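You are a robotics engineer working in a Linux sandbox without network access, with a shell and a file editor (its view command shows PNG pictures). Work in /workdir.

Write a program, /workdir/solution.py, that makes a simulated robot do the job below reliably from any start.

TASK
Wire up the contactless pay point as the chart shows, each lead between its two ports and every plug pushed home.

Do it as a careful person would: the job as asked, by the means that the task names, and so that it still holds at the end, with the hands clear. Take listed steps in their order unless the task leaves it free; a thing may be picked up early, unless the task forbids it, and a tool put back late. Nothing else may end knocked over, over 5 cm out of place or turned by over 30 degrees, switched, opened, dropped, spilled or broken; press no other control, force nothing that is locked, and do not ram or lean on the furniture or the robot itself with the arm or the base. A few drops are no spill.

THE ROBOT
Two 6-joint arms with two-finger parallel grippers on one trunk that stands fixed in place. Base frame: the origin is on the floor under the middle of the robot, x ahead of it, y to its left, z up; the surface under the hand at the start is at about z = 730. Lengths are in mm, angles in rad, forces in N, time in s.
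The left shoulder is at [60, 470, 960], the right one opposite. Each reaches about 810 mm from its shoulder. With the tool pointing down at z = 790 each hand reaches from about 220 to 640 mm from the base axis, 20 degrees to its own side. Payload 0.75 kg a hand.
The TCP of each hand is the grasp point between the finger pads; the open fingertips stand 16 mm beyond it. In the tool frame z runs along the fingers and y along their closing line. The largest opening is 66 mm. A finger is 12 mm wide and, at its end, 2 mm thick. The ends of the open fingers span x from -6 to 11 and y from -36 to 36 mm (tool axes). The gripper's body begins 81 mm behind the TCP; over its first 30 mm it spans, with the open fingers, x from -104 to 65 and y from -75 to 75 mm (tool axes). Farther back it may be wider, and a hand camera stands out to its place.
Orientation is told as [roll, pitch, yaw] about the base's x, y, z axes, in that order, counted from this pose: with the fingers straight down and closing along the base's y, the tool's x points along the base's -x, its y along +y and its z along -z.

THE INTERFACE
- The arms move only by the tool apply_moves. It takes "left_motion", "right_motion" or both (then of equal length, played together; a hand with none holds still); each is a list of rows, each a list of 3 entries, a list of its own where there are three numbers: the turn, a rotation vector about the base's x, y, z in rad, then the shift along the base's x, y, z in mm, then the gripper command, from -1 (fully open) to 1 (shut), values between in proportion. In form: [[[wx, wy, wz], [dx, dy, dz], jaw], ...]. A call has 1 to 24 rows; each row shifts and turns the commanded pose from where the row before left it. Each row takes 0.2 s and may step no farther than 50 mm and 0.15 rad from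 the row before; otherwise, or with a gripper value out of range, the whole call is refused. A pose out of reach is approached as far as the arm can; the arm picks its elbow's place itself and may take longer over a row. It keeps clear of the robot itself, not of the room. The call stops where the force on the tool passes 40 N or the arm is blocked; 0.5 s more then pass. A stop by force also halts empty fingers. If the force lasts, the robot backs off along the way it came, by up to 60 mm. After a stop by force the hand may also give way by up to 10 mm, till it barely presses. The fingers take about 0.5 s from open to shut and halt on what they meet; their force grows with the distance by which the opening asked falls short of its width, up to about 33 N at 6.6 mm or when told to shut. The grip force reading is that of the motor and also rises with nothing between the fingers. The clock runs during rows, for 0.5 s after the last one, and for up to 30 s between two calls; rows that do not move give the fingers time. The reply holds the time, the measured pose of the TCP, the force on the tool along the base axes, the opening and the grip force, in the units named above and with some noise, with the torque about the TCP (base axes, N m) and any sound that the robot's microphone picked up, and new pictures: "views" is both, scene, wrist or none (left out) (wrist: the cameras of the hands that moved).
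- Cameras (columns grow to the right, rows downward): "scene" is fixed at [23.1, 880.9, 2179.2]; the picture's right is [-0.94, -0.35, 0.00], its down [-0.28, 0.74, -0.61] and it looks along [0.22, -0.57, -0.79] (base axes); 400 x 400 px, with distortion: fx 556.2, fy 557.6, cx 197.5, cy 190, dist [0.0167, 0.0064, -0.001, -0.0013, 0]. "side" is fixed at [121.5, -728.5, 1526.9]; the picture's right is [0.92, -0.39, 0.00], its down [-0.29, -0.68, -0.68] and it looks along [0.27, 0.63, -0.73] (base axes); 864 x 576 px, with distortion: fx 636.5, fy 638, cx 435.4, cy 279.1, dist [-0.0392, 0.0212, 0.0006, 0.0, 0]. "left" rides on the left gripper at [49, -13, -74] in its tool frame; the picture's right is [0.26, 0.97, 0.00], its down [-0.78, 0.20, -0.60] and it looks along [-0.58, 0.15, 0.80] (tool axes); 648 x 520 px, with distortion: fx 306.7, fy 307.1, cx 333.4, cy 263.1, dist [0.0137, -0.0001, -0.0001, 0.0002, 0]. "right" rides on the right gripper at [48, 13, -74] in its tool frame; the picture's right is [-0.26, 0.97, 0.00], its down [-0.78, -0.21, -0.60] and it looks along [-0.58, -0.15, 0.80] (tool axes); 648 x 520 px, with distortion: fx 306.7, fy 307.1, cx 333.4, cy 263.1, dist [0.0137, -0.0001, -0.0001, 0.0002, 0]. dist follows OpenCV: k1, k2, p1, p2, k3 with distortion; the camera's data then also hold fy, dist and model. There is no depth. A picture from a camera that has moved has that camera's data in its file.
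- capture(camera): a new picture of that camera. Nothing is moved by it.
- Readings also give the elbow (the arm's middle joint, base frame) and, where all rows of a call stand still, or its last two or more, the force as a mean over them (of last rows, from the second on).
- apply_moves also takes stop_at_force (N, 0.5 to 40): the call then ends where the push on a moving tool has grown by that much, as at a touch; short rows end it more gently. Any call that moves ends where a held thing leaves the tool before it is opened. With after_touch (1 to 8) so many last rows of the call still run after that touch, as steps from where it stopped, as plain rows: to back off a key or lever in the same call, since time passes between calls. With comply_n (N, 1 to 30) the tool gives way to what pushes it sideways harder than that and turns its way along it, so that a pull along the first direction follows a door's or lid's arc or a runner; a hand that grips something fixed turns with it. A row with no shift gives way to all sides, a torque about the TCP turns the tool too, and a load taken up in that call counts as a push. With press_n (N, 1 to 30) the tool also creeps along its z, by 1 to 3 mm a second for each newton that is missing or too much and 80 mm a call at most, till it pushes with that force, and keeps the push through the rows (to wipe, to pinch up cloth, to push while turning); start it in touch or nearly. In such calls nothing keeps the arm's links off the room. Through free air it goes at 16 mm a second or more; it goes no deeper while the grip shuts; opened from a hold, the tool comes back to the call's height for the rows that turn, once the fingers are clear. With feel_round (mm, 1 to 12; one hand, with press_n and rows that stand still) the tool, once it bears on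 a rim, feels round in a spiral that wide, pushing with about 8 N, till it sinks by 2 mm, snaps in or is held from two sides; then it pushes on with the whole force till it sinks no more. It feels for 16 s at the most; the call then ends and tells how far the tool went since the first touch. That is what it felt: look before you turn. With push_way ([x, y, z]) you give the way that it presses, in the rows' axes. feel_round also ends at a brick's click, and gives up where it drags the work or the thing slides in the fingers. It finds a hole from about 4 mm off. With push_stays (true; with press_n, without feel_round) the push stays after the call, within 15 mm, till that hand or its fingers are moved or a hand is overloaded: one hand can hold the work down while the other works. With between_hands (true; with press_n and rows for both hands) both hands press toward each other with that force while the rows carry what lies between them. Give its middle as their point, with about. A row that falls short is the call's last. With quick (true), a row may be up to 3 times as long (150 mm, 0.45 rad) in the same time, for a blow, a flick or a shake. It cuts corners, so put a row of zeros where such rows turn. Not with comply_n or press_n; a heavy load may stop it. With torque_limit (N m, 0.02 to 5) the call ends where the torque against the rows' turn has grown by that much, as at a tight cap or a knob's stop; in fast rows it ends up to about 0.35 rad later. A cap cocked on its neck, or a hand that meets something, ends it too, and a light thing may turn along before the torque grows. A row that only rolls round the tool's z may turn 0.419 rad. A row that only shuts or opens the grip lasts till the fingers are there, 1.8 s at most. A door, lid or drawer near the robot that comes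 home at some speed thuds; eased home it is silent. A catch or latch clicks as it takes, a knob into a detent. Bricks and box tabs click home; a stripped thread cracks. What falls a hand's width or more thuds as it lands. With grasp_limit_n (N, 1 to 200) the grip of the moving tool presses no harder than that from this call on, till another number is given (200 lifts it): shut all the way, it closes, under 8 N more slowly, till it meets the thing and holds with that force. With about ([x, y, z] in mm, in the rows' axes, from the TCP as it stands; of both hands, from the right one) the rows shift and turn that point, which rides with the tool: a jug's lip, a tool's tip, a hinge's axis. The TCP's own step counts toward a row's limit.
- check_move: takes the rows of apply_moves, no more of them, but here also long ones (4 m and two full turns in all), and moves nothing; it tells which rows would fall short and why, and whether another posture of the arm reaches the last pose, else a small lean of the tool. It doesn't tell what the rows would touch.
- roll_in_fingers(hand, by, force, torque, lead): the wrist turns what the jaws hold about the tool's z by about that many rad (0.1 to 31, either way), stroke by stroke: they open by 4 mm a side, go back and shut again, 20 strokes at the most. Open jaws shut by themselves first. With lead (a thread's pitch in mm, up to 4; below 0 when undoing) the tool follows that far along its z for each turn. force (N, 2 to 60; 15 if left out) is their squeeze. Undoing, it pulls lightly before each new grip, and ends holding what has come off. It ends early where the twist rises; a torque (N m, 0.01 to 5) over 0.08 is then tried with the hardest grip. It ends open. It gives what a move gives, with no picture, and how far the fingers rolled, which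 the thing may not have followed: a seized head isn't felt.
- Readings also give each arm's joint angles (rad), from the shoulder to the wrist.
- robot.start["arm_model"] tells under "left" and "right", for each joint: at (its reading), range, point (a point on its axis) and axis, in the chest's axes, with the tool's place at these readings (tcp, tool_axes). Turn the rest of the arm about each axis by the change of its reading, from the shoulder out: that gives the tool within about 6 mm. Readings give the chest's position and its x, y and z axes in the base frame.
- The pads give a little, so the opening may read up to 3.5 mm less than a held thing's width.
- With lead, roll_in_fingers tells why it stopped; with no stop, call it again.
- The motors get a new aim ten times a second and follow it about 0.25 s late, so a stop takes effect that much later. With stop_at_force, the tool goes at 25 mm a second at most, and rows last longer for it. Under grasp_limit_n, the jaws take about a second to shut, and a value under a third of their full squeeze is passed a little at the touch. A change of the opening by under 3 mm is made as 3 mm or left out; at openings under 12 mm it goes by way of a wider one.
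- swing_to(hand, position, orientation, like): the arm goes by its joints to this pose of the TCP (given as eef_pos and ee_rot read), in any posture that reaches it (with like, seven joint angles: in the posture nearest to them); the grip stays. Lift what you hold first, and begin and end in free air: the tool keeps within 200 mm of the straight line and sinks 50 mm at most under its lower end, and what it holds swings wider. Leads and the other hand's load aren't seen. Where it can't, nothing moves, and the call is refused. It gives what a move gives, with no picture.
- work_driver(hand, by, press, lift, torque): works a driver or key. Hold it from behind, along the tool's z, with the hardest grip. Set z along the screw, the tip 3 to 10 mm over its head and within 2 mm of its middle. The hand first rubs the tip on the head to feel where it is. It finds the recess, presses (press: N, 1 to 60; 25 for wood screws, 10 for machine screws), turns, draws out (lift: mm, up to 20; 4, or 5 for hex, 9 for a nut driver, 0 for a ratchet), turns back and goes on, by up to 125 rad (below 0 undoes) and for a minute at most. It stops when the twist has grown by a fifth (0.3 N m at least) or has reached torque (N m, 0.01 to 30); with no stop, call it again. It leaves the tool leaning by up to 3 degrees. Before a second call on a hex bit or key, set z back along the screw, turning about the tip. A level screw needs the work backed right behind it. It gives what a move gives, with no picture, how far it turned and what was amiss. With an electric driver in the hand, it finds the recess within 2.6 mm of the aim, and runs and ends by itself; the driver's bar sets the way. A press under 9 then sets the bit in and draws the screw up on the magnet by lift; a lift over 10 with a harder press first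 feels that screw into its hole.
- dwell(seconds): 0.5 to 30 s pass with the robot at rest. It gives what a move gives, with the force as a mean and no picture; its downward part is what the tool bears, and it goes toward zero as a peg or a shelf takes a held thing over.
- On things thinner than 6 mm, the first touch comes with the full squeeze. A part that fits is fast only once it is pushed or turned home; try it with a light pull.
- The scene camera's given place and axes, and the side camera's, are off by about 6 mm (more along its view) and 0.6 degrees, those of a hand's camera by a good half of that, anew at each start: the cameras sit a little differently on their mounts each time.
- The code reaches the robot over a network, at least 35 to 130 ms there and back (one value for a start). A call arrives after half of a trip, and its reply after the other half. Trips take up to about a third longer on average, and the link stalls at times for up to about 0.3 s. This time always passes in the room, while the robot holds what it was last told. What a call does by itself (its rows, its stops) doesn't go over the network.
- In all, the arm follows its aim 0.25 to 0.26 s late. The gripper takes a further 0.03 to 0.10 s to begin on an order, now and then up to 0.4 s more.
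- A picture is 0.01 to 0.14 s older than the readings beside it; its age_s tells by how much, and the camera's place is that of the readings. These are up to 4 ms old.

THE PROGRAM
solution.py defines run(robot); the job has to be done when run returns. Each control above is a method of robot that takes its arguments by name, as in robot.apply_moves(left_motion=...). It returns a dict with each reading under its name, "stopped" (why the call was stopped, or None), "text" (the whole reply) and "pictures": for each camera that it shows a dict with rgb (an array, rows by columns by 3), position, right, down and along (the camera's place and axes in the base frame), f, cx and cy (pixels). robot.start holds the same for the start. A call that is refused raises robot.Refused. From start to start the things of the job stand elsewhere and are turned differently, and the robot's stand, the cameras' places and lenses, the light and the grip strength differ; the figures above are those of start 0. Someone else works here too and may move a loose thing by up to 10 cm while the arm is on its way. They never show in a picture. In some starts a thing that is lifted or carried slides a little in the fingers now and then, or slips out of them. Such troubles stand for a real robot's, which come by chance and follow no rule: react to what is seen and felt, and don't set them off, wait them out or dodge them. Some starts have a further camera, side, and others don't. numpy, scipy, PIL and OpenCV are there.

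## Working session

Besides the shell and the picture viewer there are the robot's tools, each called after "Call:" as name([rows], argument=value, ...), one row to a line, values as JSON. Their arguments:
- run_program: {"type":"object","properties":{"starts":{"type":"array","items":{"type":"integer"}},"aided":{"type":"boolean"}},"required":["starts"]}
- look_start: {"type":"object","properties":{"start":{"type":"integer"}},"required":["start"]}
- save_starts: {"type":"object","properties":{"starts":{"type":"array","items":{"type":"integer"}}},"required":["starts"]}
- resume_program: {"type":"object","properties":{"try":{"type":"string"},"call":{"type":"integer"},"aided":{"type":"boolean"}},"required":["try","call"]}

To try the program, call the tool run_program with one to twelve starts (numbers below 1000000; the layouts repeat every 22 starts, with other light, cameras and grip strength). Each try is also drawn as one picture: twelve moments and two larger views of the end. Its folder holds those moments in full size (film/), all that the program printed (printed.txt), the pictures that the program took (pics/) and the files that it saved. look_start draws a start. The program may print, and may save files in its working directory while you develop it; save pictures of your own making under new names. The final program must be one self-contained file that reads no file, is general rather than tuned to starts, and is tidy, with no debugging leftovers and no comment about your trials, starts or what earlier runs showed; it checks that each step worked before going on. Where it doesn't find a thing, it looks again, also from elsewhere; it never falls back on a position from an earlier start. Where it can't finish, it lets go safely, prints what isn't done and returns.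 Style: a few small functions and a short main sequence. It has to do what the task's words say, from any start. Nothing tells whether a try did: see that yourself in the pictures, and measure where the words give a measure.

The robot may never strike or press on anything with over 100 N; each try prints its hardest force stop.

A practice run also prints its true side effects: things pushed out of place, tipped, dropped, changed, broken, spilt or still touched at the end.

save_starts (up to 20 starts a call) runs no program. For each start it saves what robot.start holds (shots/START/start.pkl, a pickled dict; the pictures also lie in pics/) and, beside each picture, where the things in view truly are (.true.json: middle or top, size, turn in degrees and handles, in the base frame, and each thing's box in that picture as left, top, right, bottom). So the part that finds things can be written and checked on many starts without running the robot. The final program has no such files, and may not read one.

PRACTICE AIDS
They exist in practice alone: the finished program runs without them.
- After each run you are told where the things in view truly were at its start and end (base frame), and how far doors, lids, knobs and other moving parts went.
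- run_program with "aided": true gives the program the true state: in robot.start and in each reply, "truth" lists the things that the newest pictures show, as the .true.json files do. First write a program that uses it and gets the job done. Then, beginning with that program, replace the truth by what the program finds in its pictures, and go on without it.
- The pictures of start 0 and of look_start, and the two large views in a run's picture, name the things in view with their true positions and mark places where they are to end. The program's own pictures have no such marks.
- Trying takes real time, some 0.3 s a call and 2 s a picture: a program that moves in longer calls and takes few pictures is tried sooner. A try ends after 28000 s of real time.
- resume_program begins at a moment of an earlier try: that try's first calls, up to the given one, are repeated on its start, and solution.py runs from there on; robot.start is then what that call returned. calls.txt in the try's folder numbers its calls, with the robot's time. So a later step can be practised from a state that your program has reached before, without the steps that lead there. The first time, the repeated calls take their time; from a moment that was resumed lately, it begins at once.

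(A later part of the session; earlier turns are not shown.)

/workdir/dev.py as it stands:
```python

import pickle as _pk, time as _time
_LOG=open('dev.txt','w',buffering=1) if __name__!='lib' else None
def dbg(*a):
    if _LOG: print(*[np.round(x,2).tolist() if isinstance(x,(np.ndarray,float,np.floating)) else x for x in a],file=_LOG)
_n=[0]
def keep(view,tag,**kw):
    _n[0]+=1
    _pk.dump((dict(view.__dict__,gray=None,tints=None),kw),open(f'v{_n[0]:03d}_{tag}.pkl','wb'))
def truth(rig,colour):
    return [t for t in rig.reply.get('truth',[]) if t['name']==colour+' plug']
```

```bash
cd /workdir; sed 's/, /,/g' runs/010_start3/dev.txt | cut -c1-170
```

```text
row [0.0,0.0,0.02,535.33,-97.28,729.22]
[0.25,0.32,0.25,0.37,0.47,0.29,0.34,0.21]
[0.15,0.21,0.27,0.26,0.37,0.24,0.21,0.26,0.19]
===== grey left 0.4
grip grey True -1.26 0.7 15.9 17 [3.22,11.0,5.45,1.97,3.68,2.0]
held 0.6299999952316284 [0.31,-0.11,-0.53,1.01,-0.26,0.12]
watch 0.47999998927116394 0.5899999737739563 [-0.15,6.51,1.32,0.03,0.31,-1.35] 3
watch 0.4099999964237213 0.5400000214576721 [-0.14,6.16,0.97,-0.77,0.06,-0.55] 2
off[0,3.5] True [-4.09,-0.15,3.85] [-0.12,0.17,0.19] [-1.73,1.7,-2.85] [] None
watch 0.3199999928474426 0.3199999928474426 [0.03,-1.85,-0.68,0.38,0.09,-0.53] 2
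1.5 [-1.28,0.13,3.54] [-0.09,-0.06,0.25] [-6.06,5.86,2.22] [] None
-4 [1.7,-0.61,1.56] [0.43,0.14,-0.3] [-9.64,8.74,2.43] [] None
F4 [1.94,-0.49,1.49] [0.63,0.29,-0.61] [-12.56,9.22,3.38] [] None
F8 [2.09,0.11,1.43] [0.89,0.36,-1.36] [-19.32,12.77,3.33] [] None
F12 [2.51,0.4,1.49] [1.37,0.3,-2.07] [-22.27,12.86,3.06] [] None
F16 [2.91,0.33,1.72] [1.73,0.24,-2.82] [-28.96,16.59,2.55] [] None
F20 [6.43,0.6,2.82] [1.63,-0.42,-3.29] [-25.97,11.92,-1.46] [] None
F24 [16.59,0.85,7.73] [1.01,-1.83,-4.0] [-25.47,8.97,-3.72] [] None
F28 [16.23,-0.64,7.38] [1.01,-1.86,-3.82] [-35.55,16.58,-4.43] [] stopped in row 3 (left hand): the force on the tool passed its limit at 43 N (the readings are from afte
relax [16.33,-0.4,7.16] [1.38,-1.36,-3.39] [-15.17,12.39,4.52] [] None
contact view [0.0,0.0,0.0,0.0,0.0,0.0]
watch 0.029999999329447746 0.07000000029802322 [-0.05,-0.62,0.07,0.17,0.02,-1.51] 0
off[0,2] False [-3.61,1.27,1.62] [0.12,-0.06,0.15] [-6.33,6.12,1.32] [] None
watch 0.15000000596046448 0.5099999904632568 [0.13,8.73,-0.33,-5.24,1.19,-8.4] 3
1.5 [2.3,-0.89,12.6] [0.39,0.22,-0.12] [7.86,-8.69,-5.3] [] None
-4 [6.38,-1.02,15.25] [-0.03,0.08,-0.34] [-6.48,6.14,1.13] [] None
F4 [6.5,-0.89,15.77] [-0.27,0.04,0.03] [3.27,-6.72,-5.61] [] None
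F8 [6.78,-1.46,16.41] [-0.25,-0.25,-0.27] [0.3,-6.53,-5.85] [] None
F12 [7.38,-1.85,17.23] [-0.24,-0.35,-0.44] [-5.87,-3.78,-6.77] [] None
F16 [7.81,-2.13,17.91] [0.11,-0.51,-1.09] [-13.35,0.98,-5.04] [] None
F20 [9.89,-3.88,21.2] [0.09,-1.05,-1.7] [-16.02,2.3,-5.08] [] None
F24 [16.65,-3.0,29.3] [-0.81,-1.9,-1.36] [-18.0,2.2,-9.58] [] None
F28 [17.04,-2.57,29.39] [-0.86,-1.91,-1.27] [-24.67,4.14,-11.16] [] None
relax [15.97,-4.37,29.38] [-1.28,-1.96,-1.16] [4.33,-5.82,-4.57] [] None
contact view [-0.08,0.11,-0.09,-0.17,-0.38,-0.3]
watch 0.019999999552965164 0.25 [0.25,-0.37,-0.45,0.84,-0.32,0.45] 1
off[0,0] True [0.07,-1.27,13.13] [-0.0,0.16,0.03] [-5.08,5.62,1.71] [] None
watch 0.05000000074505806 0.20999999344348907 [-0.02,-4.14,-0.12,0.2,-0.31,0.03] 3
1.5 [3.12,-1.63,13.76] [0.17,-0.08,-0.4] [-6.05,6.51,2.74] [] None
-4 [8.9,-1.37,13.32] [-0.02,0.07,-0.1] [-6.44,7.06,2.35] [] None
F4 [15.97,2.59,16.31] [-0.13,-0.57,0.37] [-7.05,6.1,2.11] [] None
F8 [16.47,2.97,16.32] [0.12,-0.59,0.07] [-15.2,8.99,2.92] [] None
F12 [16.57,3.04,16.44] [0.46,-0.64,-0.52] [-21.51,12.22,2.74] [] None
F16 [16.68,3.25,16.46] [0.61,-0.63,-0.54] [-27.58,15.69,2.36] [] None
F20 [15.98,1.31,16.27] [0.7,-0.62,-0.71] [-34.24,19.15,1.13] [] stopped in row 3 (left hand): the force on the tool passed its limit at 40 N (the readings are from after 
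relax [15.45,1.12,15.81] [0.75,-0.5,-0.73] [-4.83,4.99,2.39] [] None
contact view [0.0,0.0,0.0,0.0,0.0,0.0]
watch 0.07000000029802322 0.1899999976158142 [0.1,-1.46,-0.2,0.69,-0.08,0.24] 0
[([520.0,91.0,778.0],50,[758.0,797.0]),([421.0,-65.0,735.0],90,[730.0,740.0])]
open [15.54,1.18,15.49] [0.69,-0.45,-0.59] [-6.34,6.91,2.21] [] None
===== green left 0.4
grip green True 1.19 -0.23 12.9 14 [2.03,9.12,7.0,3.25,2.47,3.6]
held 0.8299999833106995 [-0.19,0.28,-0.11,0.01,0.23,0.06]
watch 0.7300000190734863 0.75 [0.04,-0.28,0.57,0.87,0.32,-0.71] 3
watch 0.5699999928474426 0.75 [0.0,-0.32,0.76,0.7,0.34,-0.53] 3
off[0,3.5] False [-3.76,0.15,4.35] [0.06,-0.12,-0.12] [-4.18,2.81,-0.13] [] None
watch 0.5099999904632568 0.7599999904632568 [0.12,-7.19,-0.05,0.11,0.04,-1.01] 3
1.5 [-0.9,-0.13,5.83] [-0.12,-0.42,0.04] [-6.57,3.59,1.78] [] None
-4 [1.79,-0.8,0.73] [0.02,0.14,-0.13] [-8.47,4.36,1.81] [] None
F4 [1.97,-1.04,0.44] [0.01,0.42,-0.0] [-12.55,5.35,3.48] [] None
F8 [2.26,-1.42,0.52] [-0.1,0.41,0.14] [-22.55,9.34,2.57] [] None
F12 [2.64,-1.86,0.6] [-0.15,0.42,0.12] [-29.65,11.49,3.76] [] None
F16 [3.01,-3.61,1.05] [-0.27,0.43,-0.14] [-35.79,14.65,1.97] [] stopped in row 3 (left hand): the force on the tool passed its limit at 40 N (the readings are from after 
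relax [2.68,-1.82,-3.62] [0.4,0.54,-0.16] [-7.13,3.88,2.03] [] None
contact view [0.07,0.23,-0.37,-1.59,0.17,1.71]
watch 0.5600000023841858 0.699999988079071 [0.01,1.19,-0.15,-0.33,0.14,-1.37] 3
off[0,2] True [-4.1,0.17,0.12] [0.15,-0.03,0.12] [-0.66,0.39,-2.64] [] None
watch 0.7400000095367432 0.7799999713897705 [0.14,-4.32,-0.44,-0.69,-0.01,0.07] 5
1.5 [-2.65,-0.22,0.31] [-0.27,0.08,-0.12] [-6.44,3.93,1.5] [] None
-4 [2.86,0.3,-0.74] [-0.0,0.22,-0.13] [-8.66,4.23,1.71] [] None
F4 [2.97,-0.04,-0.81] [-0.0,0.45,-0.0] [-13.08,5.46,2.87] [] None
F8 [3.14,0.21,-0.86] [0.0,0.32,0.11] [-22.21,9.26,3.01] [] None
F12 [3.34,0.15,-0.86] [-0.05,0.31,0.26] [-26.34,9.45,3.21] [] None
F16 [3.63,-1.74,-0.69] [-0.11,0.27,-0.16] [-33.61,12.56,3.38] [] stopped in row 3 (left hand): the force on the tool passed its limit at 40 N (the readings are from after
relax [3.66,-1.33,-1.25] [0.0,0.22,-0.24] [-6.82,3.5,2.25] [] None
contact view [-0.08,-0.16,0.05,-4.19,-0.75,2.42]
watch 0.5299999713897705 0.6899999976158142 [-0.07,3.37,-0.03,-0.99,0.15,-1.51] 2
off[0,0] False [-3.72,-0.85,1.27] [0.04,-0.02,-0.18] [-0.12,0.14,-5.12] [] None
watch 0.8299999833106995 0.7699999809265137 [0.1,-3.67,-0.3,0.71,-0.0,0.57] 5
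1.5 [-0.83,-0.44,1.89] [0.04,0.13,0.25] [-6.24,3.44,1.43] [] None
-4 [3.68,-0.19,0.44] [-0.03,0.29,0.23] [-5.97,3.05,2.15] [] None
F4 [3.86,-0.24,0.32] [-0.09,0.29,0.21] [-12.16,4.98,2.98] [] None
F8 [4.07,-0.35,0.32] [-0.19,0.23,0.28] [-19.09,6.96,4.41] [] None
F12 [4.16,-0.16,0.42] [-0.19,0.23,0.28] [-29.05,11.55,3.83] [] None
F16 [5.79,-0.87,1.21] [-0.4,-0.22,0.06] [-29.03,10.24,2.7] [] None
F20 [9.02,-2.31,2.68] [-0.82,-0.87,-0.36] [-34.96,12.19,2.32] [] None
F24 [16.51,-4.49,6.96] [-1.99,-2.27,-0.22] [-35.45,11.13,-1.03] [] None
F28 [15.76,-6.38,5.9] [-2.25,-2.15,0.14] None [] stopped in row 2 (left hand): the force on the tool passed its limit at 52 N (the readings are from after the stop); the 
relax [15.87,-6.14,5.8] [-2.29,-2.16,0.29] [-3.35,1.23,2.8] [] None
contact view [-0.04,-0.1,-0.09,0.2,-0.35,0.31]
watch 0.07999999821186066 0.6299999952316284 [0.05,19.18,-1.79,-8.85,0.87,1.07] 1
[([518.0,223.0,776.0],71,[764.0,789.0]),([492.0,159.0,735.0],90,[730.0,740.0])]
open [15.57,-8.16,5.81] [-2.36,17.0,-1.78] [-3.56,0.7,3.26] [] None
===== yellow right 0.4
grip yellow True -0.51 0.23 13.9 15 [3.0,12.87,5.5,4.68,3.0,2.0]
held 0.75 [-0.51,-1.12,-0.0,0.06,-0.25,0.37]
watch 0.6499999761581421 0.75 [0.17,1.37,-0.37,0.35,-0.18,-0.83] 2
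watch 0.7300000190734863 0.699999988079071 [-0.01,2.67,0.19,-0.06,-0.0,-0.55] 5
off[0,3.5] False [-5.21,0.37,2.92] [-0.12,0.07,0.12] [6.85,3.1,-4.36] [] None
watch 0.7900000214576721 0.7599999904632568 [0.08,3.11,-0.29,-0.14,-0.03,-0.5] 4
1.5 [-2.58,0.09,3.88] [0.13,0.05,0.27] [-5.82,-2.35,1.93] [] None
-4 [3.33,-0.01,1.91] [-0.15,0.17,-0.09] [-7.61,-2.88,2.21] [] None
F4 [5.29,-0.19,1.89] [-0.05,0.03,-0.51] [-10.15,-2.92,1.13] [] None
F8 [8.33,-0.1,2.44] [0.18,-0.28,-0.74] [-15.85,-4.88,0.28] [] None
F12 [10.16,0.13,2.31] [0.35,-0.73,-1.32] [-27.12,-8.68,0.92] [] None
F16 [13.36,0.26,2.22] [0.72,-1.31,-1.87] [-29.56,-9.14,-1.73] [] None
F20 [15.26,-0.32,2.6] [1.06,-1.53,-2.05] [-36.01,-10.83,-3.01] ['heard: snap'] stopped in row 3 (right hand): the force on the tool passed its limit at 40 N (the readings
relax [15.29,-0.3,2.47] [0.45,-1.18,-2.11] [-13.91,-4.94,5.07] [] None
contact view [-0.04,0.29,0.24,-0.56,-0.46,0.74]
watch 0.33000001311302185 0.7099999785423279 [-0.23,-0.42,0.98,-1.37,0.08,-1.09] 5
[([442.0,-158.0,736.0],90,[730.0,743.0]),([526.0,-289.0,767.0],88,[759.0,774.0])]
open [19.42,0.55,4.74] [0.64,-1.96,-1.44] [-8.7,-3.26,3.27] [] None
no way red
```

```bash
cd /workdir && ls && wc -l src/*.py dev.py exp.py && cat src/a_head.py src/b_geom.py src/c_marks.py
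```

```text
__pycache__
ba0.py
dev.py
devlib.py
exp.py
exp2.py
kin.py
lib.py
mont.py
pics
runs
shots
solution.py
src
start0
t1.py
t10.py
t11.py
t12.py
t13.py
t14.py
t15.py
t16.py
t17.py
t2.py
t3.py
t4.py
t5.py
t6.py
t7.py
t8.py
t9.py
tmp
util.py
vis.py
vv.py
   11 src/a_head.py
   97 src/b_geom.py
  170 src/c_marks.py
  213 src/d_arm.py
   59 src/e_survey.py
  142 src/f_plugs.py
   94 src/g_handle.py
   11 dev.py
   42 exp.py
  839 total
"""Wire up the contactless pay point: four leads, eight plugs.

Lengths are in mm, angles in rad.  Places are told in the frame of the row of devices: its
origin is on the table under the middle of the hub's front, x into the devices, y left, z up.
"""
import cv2
import numpy as np
from PIL import Image, ImageDraw, ImageFont
from scipy.optimize import least_squares
from scipy.spatial.transform import Rotation


# ---------------------------------------------------------------- geometry

def pose(turn=(0, 0, 0), shift=(0, 0, 0)):
    """4 x 4 pose (or a stack of them) from a rotation vector and a shift."""
    turn = np.asarray(turn, float)
    T = np.zeros(turn.shape[:-1] + (4, 4))
    T[..., :3, :3] = Rotation.from_rotvec(turn.reshape(-1, 3)).as_matrix().reshape(turn.shape + (3,))
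    T[..., :3, 3] = shift
    T[..., 3, 3] = 1
    return T


def placed(position, roll=0.0, pitch=0.0, yaw=0.0):
    return pose(Rotation.from_euler('xyz', [roll, pitch, yaw]).as_rotvec(), position)


def hinge(axis, point, angle):
    T = pose(axis * np.asarray(angle)[..., None])
    T[..., :3, 3] = point - (T[..., :3, :3] @ point[..., None])[..., 0]
    return T


def apply(T, points):
    return np.asarray(points, float) @ T[:3, :3].T + T[:3, 3]


def between(A, B):
    """Turn and shift, along the fixed axes, that lead from pose A to pose B."""
    return np.r_[Rotation.from_matrix(B[:3, :3] @ A[:3, :3].T).as_rotvec(), B[:3, 3] - A[:3, 3]]


def moved(T, step):
    out = pose(step[:3]) @ T
    out[:3, 3] = T[:3, 3] + step[3:]
    return out


def shifted(T, shift):
    return pose(shift=shift) @ T


def grid(xs, ys, z):
    return np.stack(np.broadcast_arrays(xs[:, None], ys[None], z), -1).astype(float)


def climb(worth, spread, tries, stages):
    """Random search, ever narrower, for the step of most worth within about the spread."""
    steps, random = np.zeros((1, 6)), np.random.default_rng(0)
    for scatter, slop in stages:
        more = steps[random.integers(len(steps), size=tries)] + random.normal(size=(tries, 6)) * spread * scatter
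        steps = np.r_[steps, more]
        values = worth(steps, slop)
        steps = steps[np.argsort(-values)[:tries // 100]]
    return steps[0], values.max()


inv, norm = np.linalg.inv, np.linalg.norm
DOWN = pose([0, np.pi, 0])


class View:
    """A picture, with the pose of its camera."""

    def __init__(self, picture):
        self.rgb = picture['rgb']
        self.gray = cv2.cvtColor(self.rgb, cv2.COLOR_RGB2GRAY).astype(np.float32)
        self.f = np.array([picture['f'], picture.get('fy', picture['f'])])
        self.c = np.array([picture['cx'], picture['cy']])
        self.k = picture.get('dist', [0, 0])
        axes = np.array([picture['right'], picture['down'], picture['along']]).T
        self.read = pose(Rotation.from_matrix(axes).as_rotvec(), picture['position'])
        self.pose, self.tints = self.read, {}

    def swell(self, n):
        r = np.minimum((n * n).sum(-1, keepdims=True), 4)
        return 1 + self.k[0] * r + self.k[1] * r * r

    def pixels(self, local):
        n = local[..., :2] / np.maximum(local[..., 2:], 1e-3)
        return n * self.swell(n) * self.f + self.c

    def project(self, points):
        return self.pixels((np.asarray(points) - self.pose[:3, 3]) @ self.pose[:3, :3])

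    def scale(self, place):
        """Pixels to the mm at this pose."""
        return self.f[0] / max((place - self.pose)[:3, 3] @ self.pose[:3, 2], 20)

    def sample(self, image, points, outside=0):
        """The image's values where these points (a 2D array of them) show."""
        return values_at(image, self.project(points), outside)


def values_at(image, pixels, outside=0):
    return cv2.remap(image, np.float32(pixels), None, cv2.INTER_LINEAR, borderValue=(outside,) * 3)


# ---------------------------------------------------------------- the devices' lettering and ports as landmarks

# device: place along the row, width, depth, height
DEVICES = {'reader dock': (334.7, 100, 128, 60.4), 'receipt printer': (194.8, 120, 160, 105.3),
           'till hub': (0, 208, 120, 66.3), 'router': (-185.2, 108, 98, 62.3),
           'battery pack': (-310.5, 84, 138, 66.3)}
# device, label, place on the device, kind of plug, label's width and height
PORTS = [('reader dock', 'DATA', 0, 'usb-c', 32.6, 8.6), ('receipt printer', 'DATA', 0, 'usb-a', 32.6, 8.6),
         ('till hub', 'READER', 75, 'usb-a', 39.8, 6.6), ('till hub', 'PRINTER', 25, 'usb-a', 39.8, 6.4),
         ('till hub', 'NETWORK', -25, 'rj45', 39.8, 5.5), ('till hub', 'POWER', -75, 'barrel', 39.8, 7.4),
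         ('router', 'LAN', 0, 'rj45', 24.8, 8.6), ('battery pack', 'OUT', 0, 'barrel', 25.8, 8.8)]
TITLES = {'receipt printer': (94, 13), 'till hub': (55, 14), 'router': (47, 14), 'battery pack': (66, 11)}
MOUTHS = {'usb-c': (9.3, 3.7), 'usb-a': (12.9, 5.4), 'rj45': (12.9, 9.4), 'barrel': (6.4, 6.4)}
PORT_Z, LABEL_Z, TOP_LABEL_X, TITLE_X = 36.1, 52.8, 11.05, 27.1
DOTS = 6  # per mm, in the drawings
LETTER_WIDTH = {' ': 40, 'I': 40, 'L': 87, 'T': 87, 'E': 95, 'P': 95, 'Y': 95, 'O': 111, 'W': 135}


def lettering(text, width, height):
    """Bold capitals that fill a box."""
    font, cells = ImageFont.load_default(100), []
    for before, letter in zip(' ' + text, text):
        cell = np.zeros((100, LETTER_WIDTH.get(letter, 103)), np.float32)
        if letter != ' ':
            glyph = Image.new('L', (160, 160))
            ImageDraw.Draw(glyph).text((20, 10), letter, 255, font, stroke_width=3)
            side = 1 if letter in 'AWTY' else 8
            cell[:, side:-side] = cv2.resize(np.float32(glyph.crop(glyph.getbbox())) / 255,
                                             (cell.shape[1] - 2 * side, 100))
        if before + letter in ('AT', 'TA'):
            cells[-1][:, -10:] += cell[:, :10]
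            cell = cell[:, 10:]
        cells.append(cell)
    ink = np.hstack(cells)
    used = np.flatnonzero(ink.any(0))
    return cv2.resize(ink[:, used[0]:used[-1] + 1], (round(width * DOTS), round(height * DOTS)),
                      interpolation=cv2.INTER_AREA)


def mouth(kind, device):
    """A port's dark mouth, in a rim that shows on a dark device."""
    w, h = MOUTHS[kind]
    y, x = np.mgrid[:round((h + 6) * DOTS), :round((w + 6) * DOTS)] / DOTS
    x, y = abs(x - x.mean()), abs(y - y.mean())
    out = np.hypot(x, y) - w / 2 if kind == 'barrel' else np.maximum(x - w / 2, y - h / 2)
    hole, rim = (np.clip((edge - out) * DOTS + 0.5, 0, 1) for edge in (0.1, 0.75))
    shine, depth = {'till hub': (0, 1), 'receipt printer': (0.8, 0.7), 'router': (1, 0.3)}.get(device, (1, 0.03))
    return np.float32(shine * (rim - hole) - depth * hole)


class Mark:
    """A drawing that lies on a device's front or top."""

    def __init__(self, centre, on_top, ink):
        self.centre, self.ink = np.array(centre, float), ink
        down = np.array([-1, 0, 0] if on_top else [0, 0, -1])
        self.normal = np.cross(down, [0, -1, 0])
        half = np.array(ink.shape[::-1]) / DOTS / 2
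        self.corners = self.centre + np.array([[-1, -1], [1, -1], [1, 1], [-1, 1]]) * half @ [[0, -1, 0], down]

    def drawn(self, corners, size, blur):
        """The drawing as it shows between these corners of a small picture."""
        h, w = self.ink.shape
        warp = cv2.getPerspectiveTransform(np.float32([[0, 0], [w, 0], [w, h], [0, h]]) - 0.5,
                                           np.float32((corners + 0.5) * 3 - 0.5))
        fine = cv2.warpPerspective(cv2.GaussianBlur(self.ink, (0, 0), max(0.3, w / size[0] / 8)), warp,
                                   tuple(size * 3), borderMode=cv2.BORDER_REPLICATE)
        return cv2.GaussianBlur(cv2.resize(fine, tuple(size), interpolation=cv2.INTER_AREA), (0, 0), blur)

    def likeness(self, view, reach, blur):
        """Map of how well it fits round where the view expects it, and the pixel of the map's origin."""
        ray = view.pose[:3, 3] - self.centre
        if -ray @ view.pose[:3, 2] < 30 or ray @ self.normal < 0.22 * norm(ray):
            return None
        corners = view.project(self.corners)
        low = np.floor(corners.min(0)).astype(int)
        size = np.ceil(corners.max(0)).astype(int) - low + 1
        a, b = np.maximum(low - reach, 0), np.minimum(low + size + reach, view.gray.shape[::-1])
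        if size.min() < 6 or size.max() > 250 or (b - a < size + 2).any():
            return None
        mask = cv2.fillConvexPoly(np.zeros(size[::-1], np.float32), np.int32(np.round(corners - low)), 1)
        drawing = self.drawn(corners - low, size, blur)
        return correlation(view.gray[a[1]:b[1], a[0]:b[0]], drawing, mask), view.project(self.centre) + a - low


def word_marks(text, device, centre, on_top, width, height):
    ink = np.pad(lettering(text, width, height), 9) * (-1 if device == 'till hub' else 1)
    if width < 24:
        return [Mark(centre, on_top, ink)]
    part = ink.shape[1] // 2 + 9
    aside = np.array([0, (ink.shape[1] - part) / 2 / DOTS, 0])
    return [Mark(centre + aside, on_top, ink[:, :part]), Mark(centre - aside, on_top, ink[:, -part:])]


def landmarks():
    marks = []
    for device, label, offset, kind, w, h in PORTS:
        y, top = DEVICES[device][0] + offset, DEVICES[device][3]
        scale = 0.98 if device == 'till hub' else 0.92
        marks.append(Mark([-0.4, y, PORT_Z], False, mouth(kind, device)))
        marks += word_marks(label, device, [0, y, LABEL_Z], False, w, h)
        marks += word_marks(label, device, [TOP_LABEL_X, y, top], True, w * scale, h)
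    for device, size in TITLES.items():
        marks += word_marks(device.upper(), device, [TITLE_X, DEVICES[device][0], DEVICES[device][3]], True, *size)
    return marks


def correlation(image, drawing, mask):
    n, image = mask.sum(), image - image.mean()
    drawing = (drawing - (drawing * mask).sum() / n) * mask
    both, total, power = (cv2.matchTemplate(a, b, cv2.TM_CCORR)
                          for a, b in ((image, drawing), (image, mask), (image * image, mask)))
    return both / np.sqrt((np.maximum(power - total ** 2 / n, 0) + 4 * n) * (drawing ** 2).sum() + 1e-9)


def summit(score, origin):
    """Place, to a fraction of a pixel, and height of a map's highest point."""
    y, x = np.unravel_index(score.argmax(), score.shape)
    if not (0 < x < score.shape[1] - 1 and 0 < y < score.shape[0] - 1):
        return origin, 0
    s = score[y - 1:y + 2, x - 1:x + 2].astype(float)
    cross = (s[2, 2] + s[0, 0] - s[0, 2] - s[2, 0]) / 4
    bend = np.array([[s[1, 2] + s[1, 0] - 2 * s[1, 1], cross], [cross, s[2, 1] + s[0, 1] - 2 * s[1, 1]]])
    if np.linalg.det(bend) <= 0:
        return origin, 0
    step = np.linalg.solve(bend, [(s[1, 2] - s[1, 0]) / 2, (s[2, 1] - s[0, 1]) / 2])
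    return origin + [x, y] - np.clip(step, -1, 1), s[1, 1]


MARKS = landmarks()


def search_pose(view, spread):
    """Move the view's pose, within about the spread, to where most marks fit. Gives their vote."""
    distance = max(norm(view.pose[[0, 2], 3] - [0, 45]), 60)
    reach = int(min(2.5 * view.f[0] * np.hypot(spread[0], max(spread[3:]) / distance), 130))
    maps = [(mark.centre, *fit) for mark in MARKS if (fit := mark.likeness(view, reach, 1.3))]

    def votes(steps, slop):
        axes = pose(steps[:, :3])[:, :3, :3] @ view.pose[:3, :3]
        total = -0.04 * ((steps / spread) ** 2).sum(1)
        for centre, score, origin in maps:
            local = ((centre - view.pose[:3, 3] - steps[:, None, 3:]) @ axes)[:, 0]
            at = np.round(view.pixels(local) - origin).astype(int)
            inside = (at >= 0).all(1) & (at < score.shape[::-1]).all(1)
            worth = cv2.dilate(2.4 * np.clip(score - 0.35, 0, 1) ** 2, np.ones((slop, slop)))
            total[inside] += worth[at[inside, 1], at[inside, 0]]
        return total

    step, vote = climb(votes, spread, 6000, ((1, 9), (0.35, 7), (0.15, 5), (0.06, 3), (0.03, 1)))
    view.pose = moved(view.pose, step)
    return vote


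def fit_pose(view, prior, spread):
    """Fit the view's pose to the marks that show near their places; keep those that agree with it."""
    for reach in (7, 4, 3):
        seen = [(mark.centre, *summit(*fit)) for mark in MARKS if (fit := mark.likeness(view, reach, 0.9))]
        view.points = np.array([s[0] for s in seen if s[2] > 0.65]).reshape(-1, 3)
        view.spots = np.array([s[1] for s in seen if s[2] > 0.65]).reshape(-1, 2)

        def misfit(step):
            view.pose = moved(prior, step)
            return np.r_[(view.project(view.points) - view.spots).ravel() / 0.3, step / spread]

        misfit(least_squares(misfit, between(prior, view.pose), loss='soft_l1', x_scale=spread).x)
    good = norm(view.project(view.points) - view.spots, axis=1) < 1.5
    view.points, view.spots = view.points[good], view.spots[good]
```

```bash
cd /workdir && cat src/d_arm.py src/e_survey.py
```

```text
# ---------------------------------------------------------------- the arms

JOINTS = [0, 1, 3, 4, 5, 6]
PLAY = np.array([3, 11, 5.5, 3, 3, 2]) / 1000  # about how far friction makes each joint trail its aim
STIFFNESS = np.array([110, 110, 160, 50, 50, 20]) * 1000.0  # of the joints, N mm / rad
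# Outline of an open fingertip in the hand's frame: the tool's axes, from the middle of the fingers' ends.
FINGERTIP = np.array([[4.3, 49.7, -10.9], [6, 33, 0], [-6, 33, 0], [-4.3, 32, -20], [-4.3, 50, -26]])
TOOL_TO_HAND = pose(shift=[3.5, 0, 16])
ERROR_SPREAD = np.repeat([0.006, 3.5, 0.025, 0.008], [3, 3, 6, 6])  # camera's turn and shift, joints' offset and sag
ROW_SPREAD = np.array([1e-3, 1e-3, 0.02, 100, 100, 2])


class Arm:
    """One arm's chain of joints, with what the pictures have told about its errors."""

    def __init__(self, side, start):
        model = start['arm_model'][side]
        chest = pose(shift=start['chest position'])
        self.side, self.sign = side, 1 if side == 'left' else -1
        self.axis = np.array(model['axis'])[JOINTS]
        self.axis /= norm(self.axis, axis=1, keepdims=True)
        self.point = apply(chest, model['point'])[JOINTS]
        self.at, self.limits = np.array(model['at'])[JOINTS], np.array(model['range'])[JOINTS].T
        self.tool = chest @ pose(Rotation.from_matrix(np.array(model['tool_axes']).T).as_rotvec(), model['tcp'])
        self.error, self.slack, self.play, self.jaw = np.zeros(18), np.zeros(6), PLAY, -1.0
        self.q, self.mount_shift, self.views = self.at, None, []
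        self.update(start)
        self.aim = self.q
        self.camera = inv(self.read) @ View(start['pictures'][side]).read
        self.to_hand = inv(self.camera) @ TOOL_TO_HAND

    def chain(self, q):
        """The tool's pose as it reads at these joint angles, the joints' axes and points on them."""
        T, axes, points = np.eye(4), [], []
        for axis, point, turn in zip(self.axis, self.point, hinge(self.axis, self.point, q - self.at)):
            axes.append(T[:3, :3] @ axis)
            points.append(apply(T, point))
            T = T @ turn
        return T @ self.tool, np.array(axes), np.array(points)

    @staticmethod
    def true_camera(error, read, axes, points):
        """The camera's true pose in the base frame from its read pose; takes stacks too."""
        lever = np.cross(axes, read[..., None, :3, 3] - points)[..., 2] / 500
        turns = hinge(axes, points, error[6:12] + error[12:] * lever)
        T = read @ pose(error[:3], error[3:6])
        for j in reversed(range(6)):
            T = turns[..., j, :, :] @ T
        return T

    def hand(self, q):
        """The hand's true pose in the base frame, and the joints' axes and points."""
        tool, axes, points = self.chain(q)
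        return self.true_camera(self.error, tool @ self.camera, axes, points) @ self.to_hand, axes, points

    def solve(self, chain, goal, q):
        """Joint angles near q that bring the chain's end to the goal, and by how much it falls short."""
        weight = np.repeat([200, 1], 3)
        for _ in range(40):
            T, axes, points = chain(q)
            gap = between(T, goal) * weight
            if norm(gap) < 0.02:
                break
            J = np.c_[200 * axes, np.cross(axes, T[:3, 3] - points)].T
            q = np.clip(q + np.clip(np.linalg.solve(J.T @ J + 25 * np.eye(6), J.T @ gap), -0.3, 0.3), *self.limits)
        return q, norm(gap)

    def update(self, reply):
        self.read = placed(reply[self.side + '_eef_pos'], *reply[self.side + '_ee_rot']) @ DOWN
        self.q = self.solve(self.chain, self.read, np.array(reply[self.side + '_joint angles'])[JOINTS])[0]
        self.opening = reply[self.side + '_opening']

    def find_fingers(self):
        """Learn from the open fingertips, which stand still in the pictures, how the camera sits on the hand."""
        view = View.__new__(View)
        view.__dict__.update(self.views[-1].__dict__, pose=inv(TOOL_TO_HAND) @ self.camera)
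        gray = np.max([v.gray for v in self.views], axis=0)
        spots = []
        for side in (1, -1):
            outline = view.project(FINGERTIP * [1, side, 1])
            x, y = np.round(outline[1]).astype(int)
            fine = cv2.fillPoly(np.ones((244, 244), np.float32),
                                [np.int32(np.round((outline - [x, y] + 30.5) * 64 - 8))], 0, shift=4)
            drawing = cv2.GaussianBlur(cv2.resize(fine, (61, 61), interpolation=cv2.INTER_AREA), (0, 0), 1)
            window = gray[y - 75:y + 76, x - 75:x + 76]
            dark, bright = np.percentile(window, [8, 80])
            window = np.clip(window, dark + 10, 10 + (dark + bright) / 2).astype(np.float32)
            spot, fit = summit(cv2.matchTemplate(window, drawing, cv2.TM_CCOEFF_NORMED), outline[1] - 45)
            if fit < 0.93:
                return False
            spots.append(spot)
        tips = FINGERTIP[1] * [[1, 1, 1], [1, -1, 1]]
        shift = least_squares(lambda s: (view.project(tips - s) - spots).ravel(), np.zeros(3)).x
        self.to_hand = inv(shifted(view.pose, shift))
        self.mount_shift = shift @ view.pose[:3, :3]
        return True


class Rig:
    """The robot, moved and seen in the frame of the row of devices."""

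    def __init__(self, robot):
        self.robot, self.reply = robot, robot.start
        self.arms = [Arm(side, robot.start) for side in ('left', 'right')]
        self.row = np.array([0, 0, 0, 520, 0, 730.0])  # turn and shift of the row in the base frame

    def to_row(self, row=None):
        row = self.row if row is None else row
        return inv(pose(row[:3], row[3:]))

    def where(self, arm):
        return self.to_row() @ arm.hand(arm.q)[0]

    def joints(self, arm, goal, q=None):
        return arm.solve(arm.hand, inv(self.to_row()) @ goal, arm.q if q is None else q)

    def command(self, arm, aim, speed=35, rest=2):
        """Lead the arm's command straight to these joint angles. False if the robot stopped on the way."""
        step = between(arm.chain(arm.aim)[0], arm.chain(aim)[0])
        n = int(np.ceil(max(norm(step[:3]) / 0.11, norm(step[3:]) / speed, 1)))
        rows = [[list(step[:3] / n), list(step[3:] / n), arm.jaw]] * n + [[[0, 0, 0], [0, 0, 0], arm.jaw]] * rest
        for i in range(0, len(rows), 24):
            self.reply = self.robot.apply_moves(**{arm.side + '_motion': rows[i:i + 24]})
            for each in self.arms:
                each.update(self.reply)
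            if self.reply['stopped']:
                arm.aim, arm.slack = arm.q, np.zeros(6)
                return False
        arm.aim = aim
        return True

    def move(self, arm, goal, speed=35):
        """One straight move of the hand, with the aim set ahead by the joints' friction."""
        before = arm.q
        turn = self.joints(arm, goal)[0] - before
        ahead = np.where(abs(turn) > 0.0012, np.sign(turn) * arm.play, arm.slack)
        turned_back = ahead * arm.slack < 0
        step = turn + ahead - arm.slack
        if not self.command(arm, arm.aim + step, speed):
            return False
        if abs(turn).max() < 0.06:
            short = (before + turn - arm.q) * np.sign(turn)
            arm.play = np.clip(arm.play + 0.2 * turned_back * short, 0.3 * PLAY, 2 * PLAY)
        arm.slack = np.clip(arm.slack + step - (arm.q - before), -arm.play, arm.play)
        return True

    def settle(self, arm, goal, within, point=(0, 0, 0), tries=8):
        """Move until this point of the hand is within so many mm of its place."""
        for _ in range(tries):
            miss = norm(apply(self.where(arm), point) - apply(goal, point))
            if miss < within and norm(between(self.where(arm), goal)[:3]) < 0.02 * max(within, 1):
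                return True
            self.move(arm, goal)
        return False

    def set_jaws(self, arm, opening):
        arm.jaw = float(1 - opening / 33)
        self.command(arm, arm.aim)

    def picture(self, arm):
        self.reply = self.robot.capture(camera=arm.side)
        if arm.side + '_eef_pos' in self.reply:
            arm.update(self.reply)
        view = View(self.reply['pictures'][arm.side])
        view.joints = arm.chain(arm.q)[1:]
        view.pose = self.to_row() @ arm.true_camera(arm.error, view.read, *view.joints)
        return view

    def look(self, arm, spread=None):
        """A picture whose pose is fitted to the marks in it; the arm's errors are learnt anew."""
        view = self.picture(arm)
        prior = view.pose
        if spread is not None:
            search_pose(view, spread)
        fit_pose(view, prior, np.repeat([0.01, 2], 3) if spread is None else spread)
        arm.views.append(view)
        self.calibrate()
        view.pose = self.to_row() @ arm.true_camera(arm.error, view.read, *view.joints)
        return view

    def calibrate(self):
        """Fit the row's place and both arms' errors to the marks in the first and the latest pictures."""
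        data = []
        for arm in self.arms:
            views = [v for v in arm.views[:8] + arm.views[8:][-25:] if len(v.points) > 1]
            data.append(views and (
                views[0], np.repeat(range(len(views)), [len(v.points) for v in views]),
                np.concatenate([v.points for v in views]), np.concatenate([v.spots for v in views]),
                np.array([v.read for v in views]), *np.array([v.joints for v in views]).swapaxes(0, 1)))

        def misfit(x):
            out = [(x[:6] - [0, 0, 0, 520, 0, 730]) / ROW_SPREAD]
            for arm, error, seen in zip(self.arms, x[6:].reshape(2, -1), data):
                out.append(error / ERROR_SPREAD)
                if arm.mount_shift is not None:
                    out.append((error[3:6] - arm.mount_shift) / 1.0)
                if seen:
                    lens, which, points, spots, *posture = seen
                    T = (self.to_row(x[:6]) @ arm.true_camera(error, *posture))[which]
                    local = ((points - T[:, :3, 3])[:, None] @ T[:, :3, :3])[:, 0]
                    out.append((lens.pixels(local) - spots).ravel() / 0.4)
            return np.concatenate(out)

        x = least_squares(misfit, np.r_[self.row, self.arms[0].error, self.arms[1].error], loss='soft_l1',
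                          x_scale=np.r_[ROW_SPREAD, ERROR_SPREAD, ERROR_SPREAD], max_nfev=15, ftol=1e-4).x
        self.row, self.arms[0].error, self.arms[1].error = x[:6], x[6:24], x[24:]


def hand_pose(position, pitch, yaw=0.0):
    """The hand with its fingers' ends at a place, leaning forward by the pitch."""
    return placed(position, 0, -pitch, yaw) @ DOWN


# ---------------------------------------------------------------- finding the row and calibrating

def find_row(rig, arm):
    """Try places of the row in a picture from this arm, and take the one at which most marks fit."""
    view, spread = rig.picture(arm), np.array([0.04, 0.04, 0.04, 25, 35, 10])
    guess, best = view.pose, (0, None)
    for shift in [(x, y, 0) for x in (-35, 35) for y in (-150, -50, 50, 150)]:
        view.pose = shifted(guess, shift)
        vote = search_pose(view, spread)
        best = max(best, (vote, view.pose), key=lambda b: b[0])
    if best[0] < 3:
        return False
    view.pose = best[1]
    fit_pose(view, best[1], spread)
    if len(view.points) < 8:
        return False
    rig.row[3:5] -= (view.pose - guess)[:2, 3]
    arm.views.append(view)
    rig.calibrate()
    return True


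def rest_pose(rig, arm):
    return rig.to_row() @ hand_pose([340, arm.sign * 330, 960], 0.15)


def survey(rig):
    """Find the row, then look at it from several sides with each hand to learn the arms' errors."""
    wide = np.repeat([0.04, 12], 3)
    for arm in rig.arms:
        rig.move(arm, rest_pose(rig, arm))
    for arm in rig.arms[::-1]:
        s = arm.sign
        for x, y, z in ((380, 110, 920), (340, 170, 900), (410, 60, 930)):
            rig.move(arm, rig.to_row() @ hand_pose([x, s * y, z], 0.6))
            if len(rig.look(arm, wide).points) >= 6 if rig.arms[1].views else find_row(rig, arm):
                break
        else:
            raise Stuck('the devices were not found')
        middle = -rig.row[4]
        near, far = sorted((y for y, *_ in DEVICES.values() if y * s > 0), key=abs)
        for place, pitch, yaw in (([-150, middle + s * 70, 110], 0.6, 0), ([-100, s * 60 + middle / 2, 75], 0.4, -s * 0.35),
                                  ([-75, near, 60], 0.4, 0), ([-70, far, 55], 0.25, 0),
                                  ([-140, far, 120], 0.25, -s * 0.45)):
            rig.move(arm, hand_pose(place, pitch, yaw))
            rig.look(arm, wide)
        for y in (330, 190, 50):
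            rig.move(arm, hand_pose([-185, middle + s * y, 180], 0.0))
            rig.look(arm, wide / 3)
        arm.find_fingers()
        rig.move(arm, rest_pose(rig, arm))
    rig.calibrate()


class Stuck(Exception):
    """A step cannot be finished."""
```

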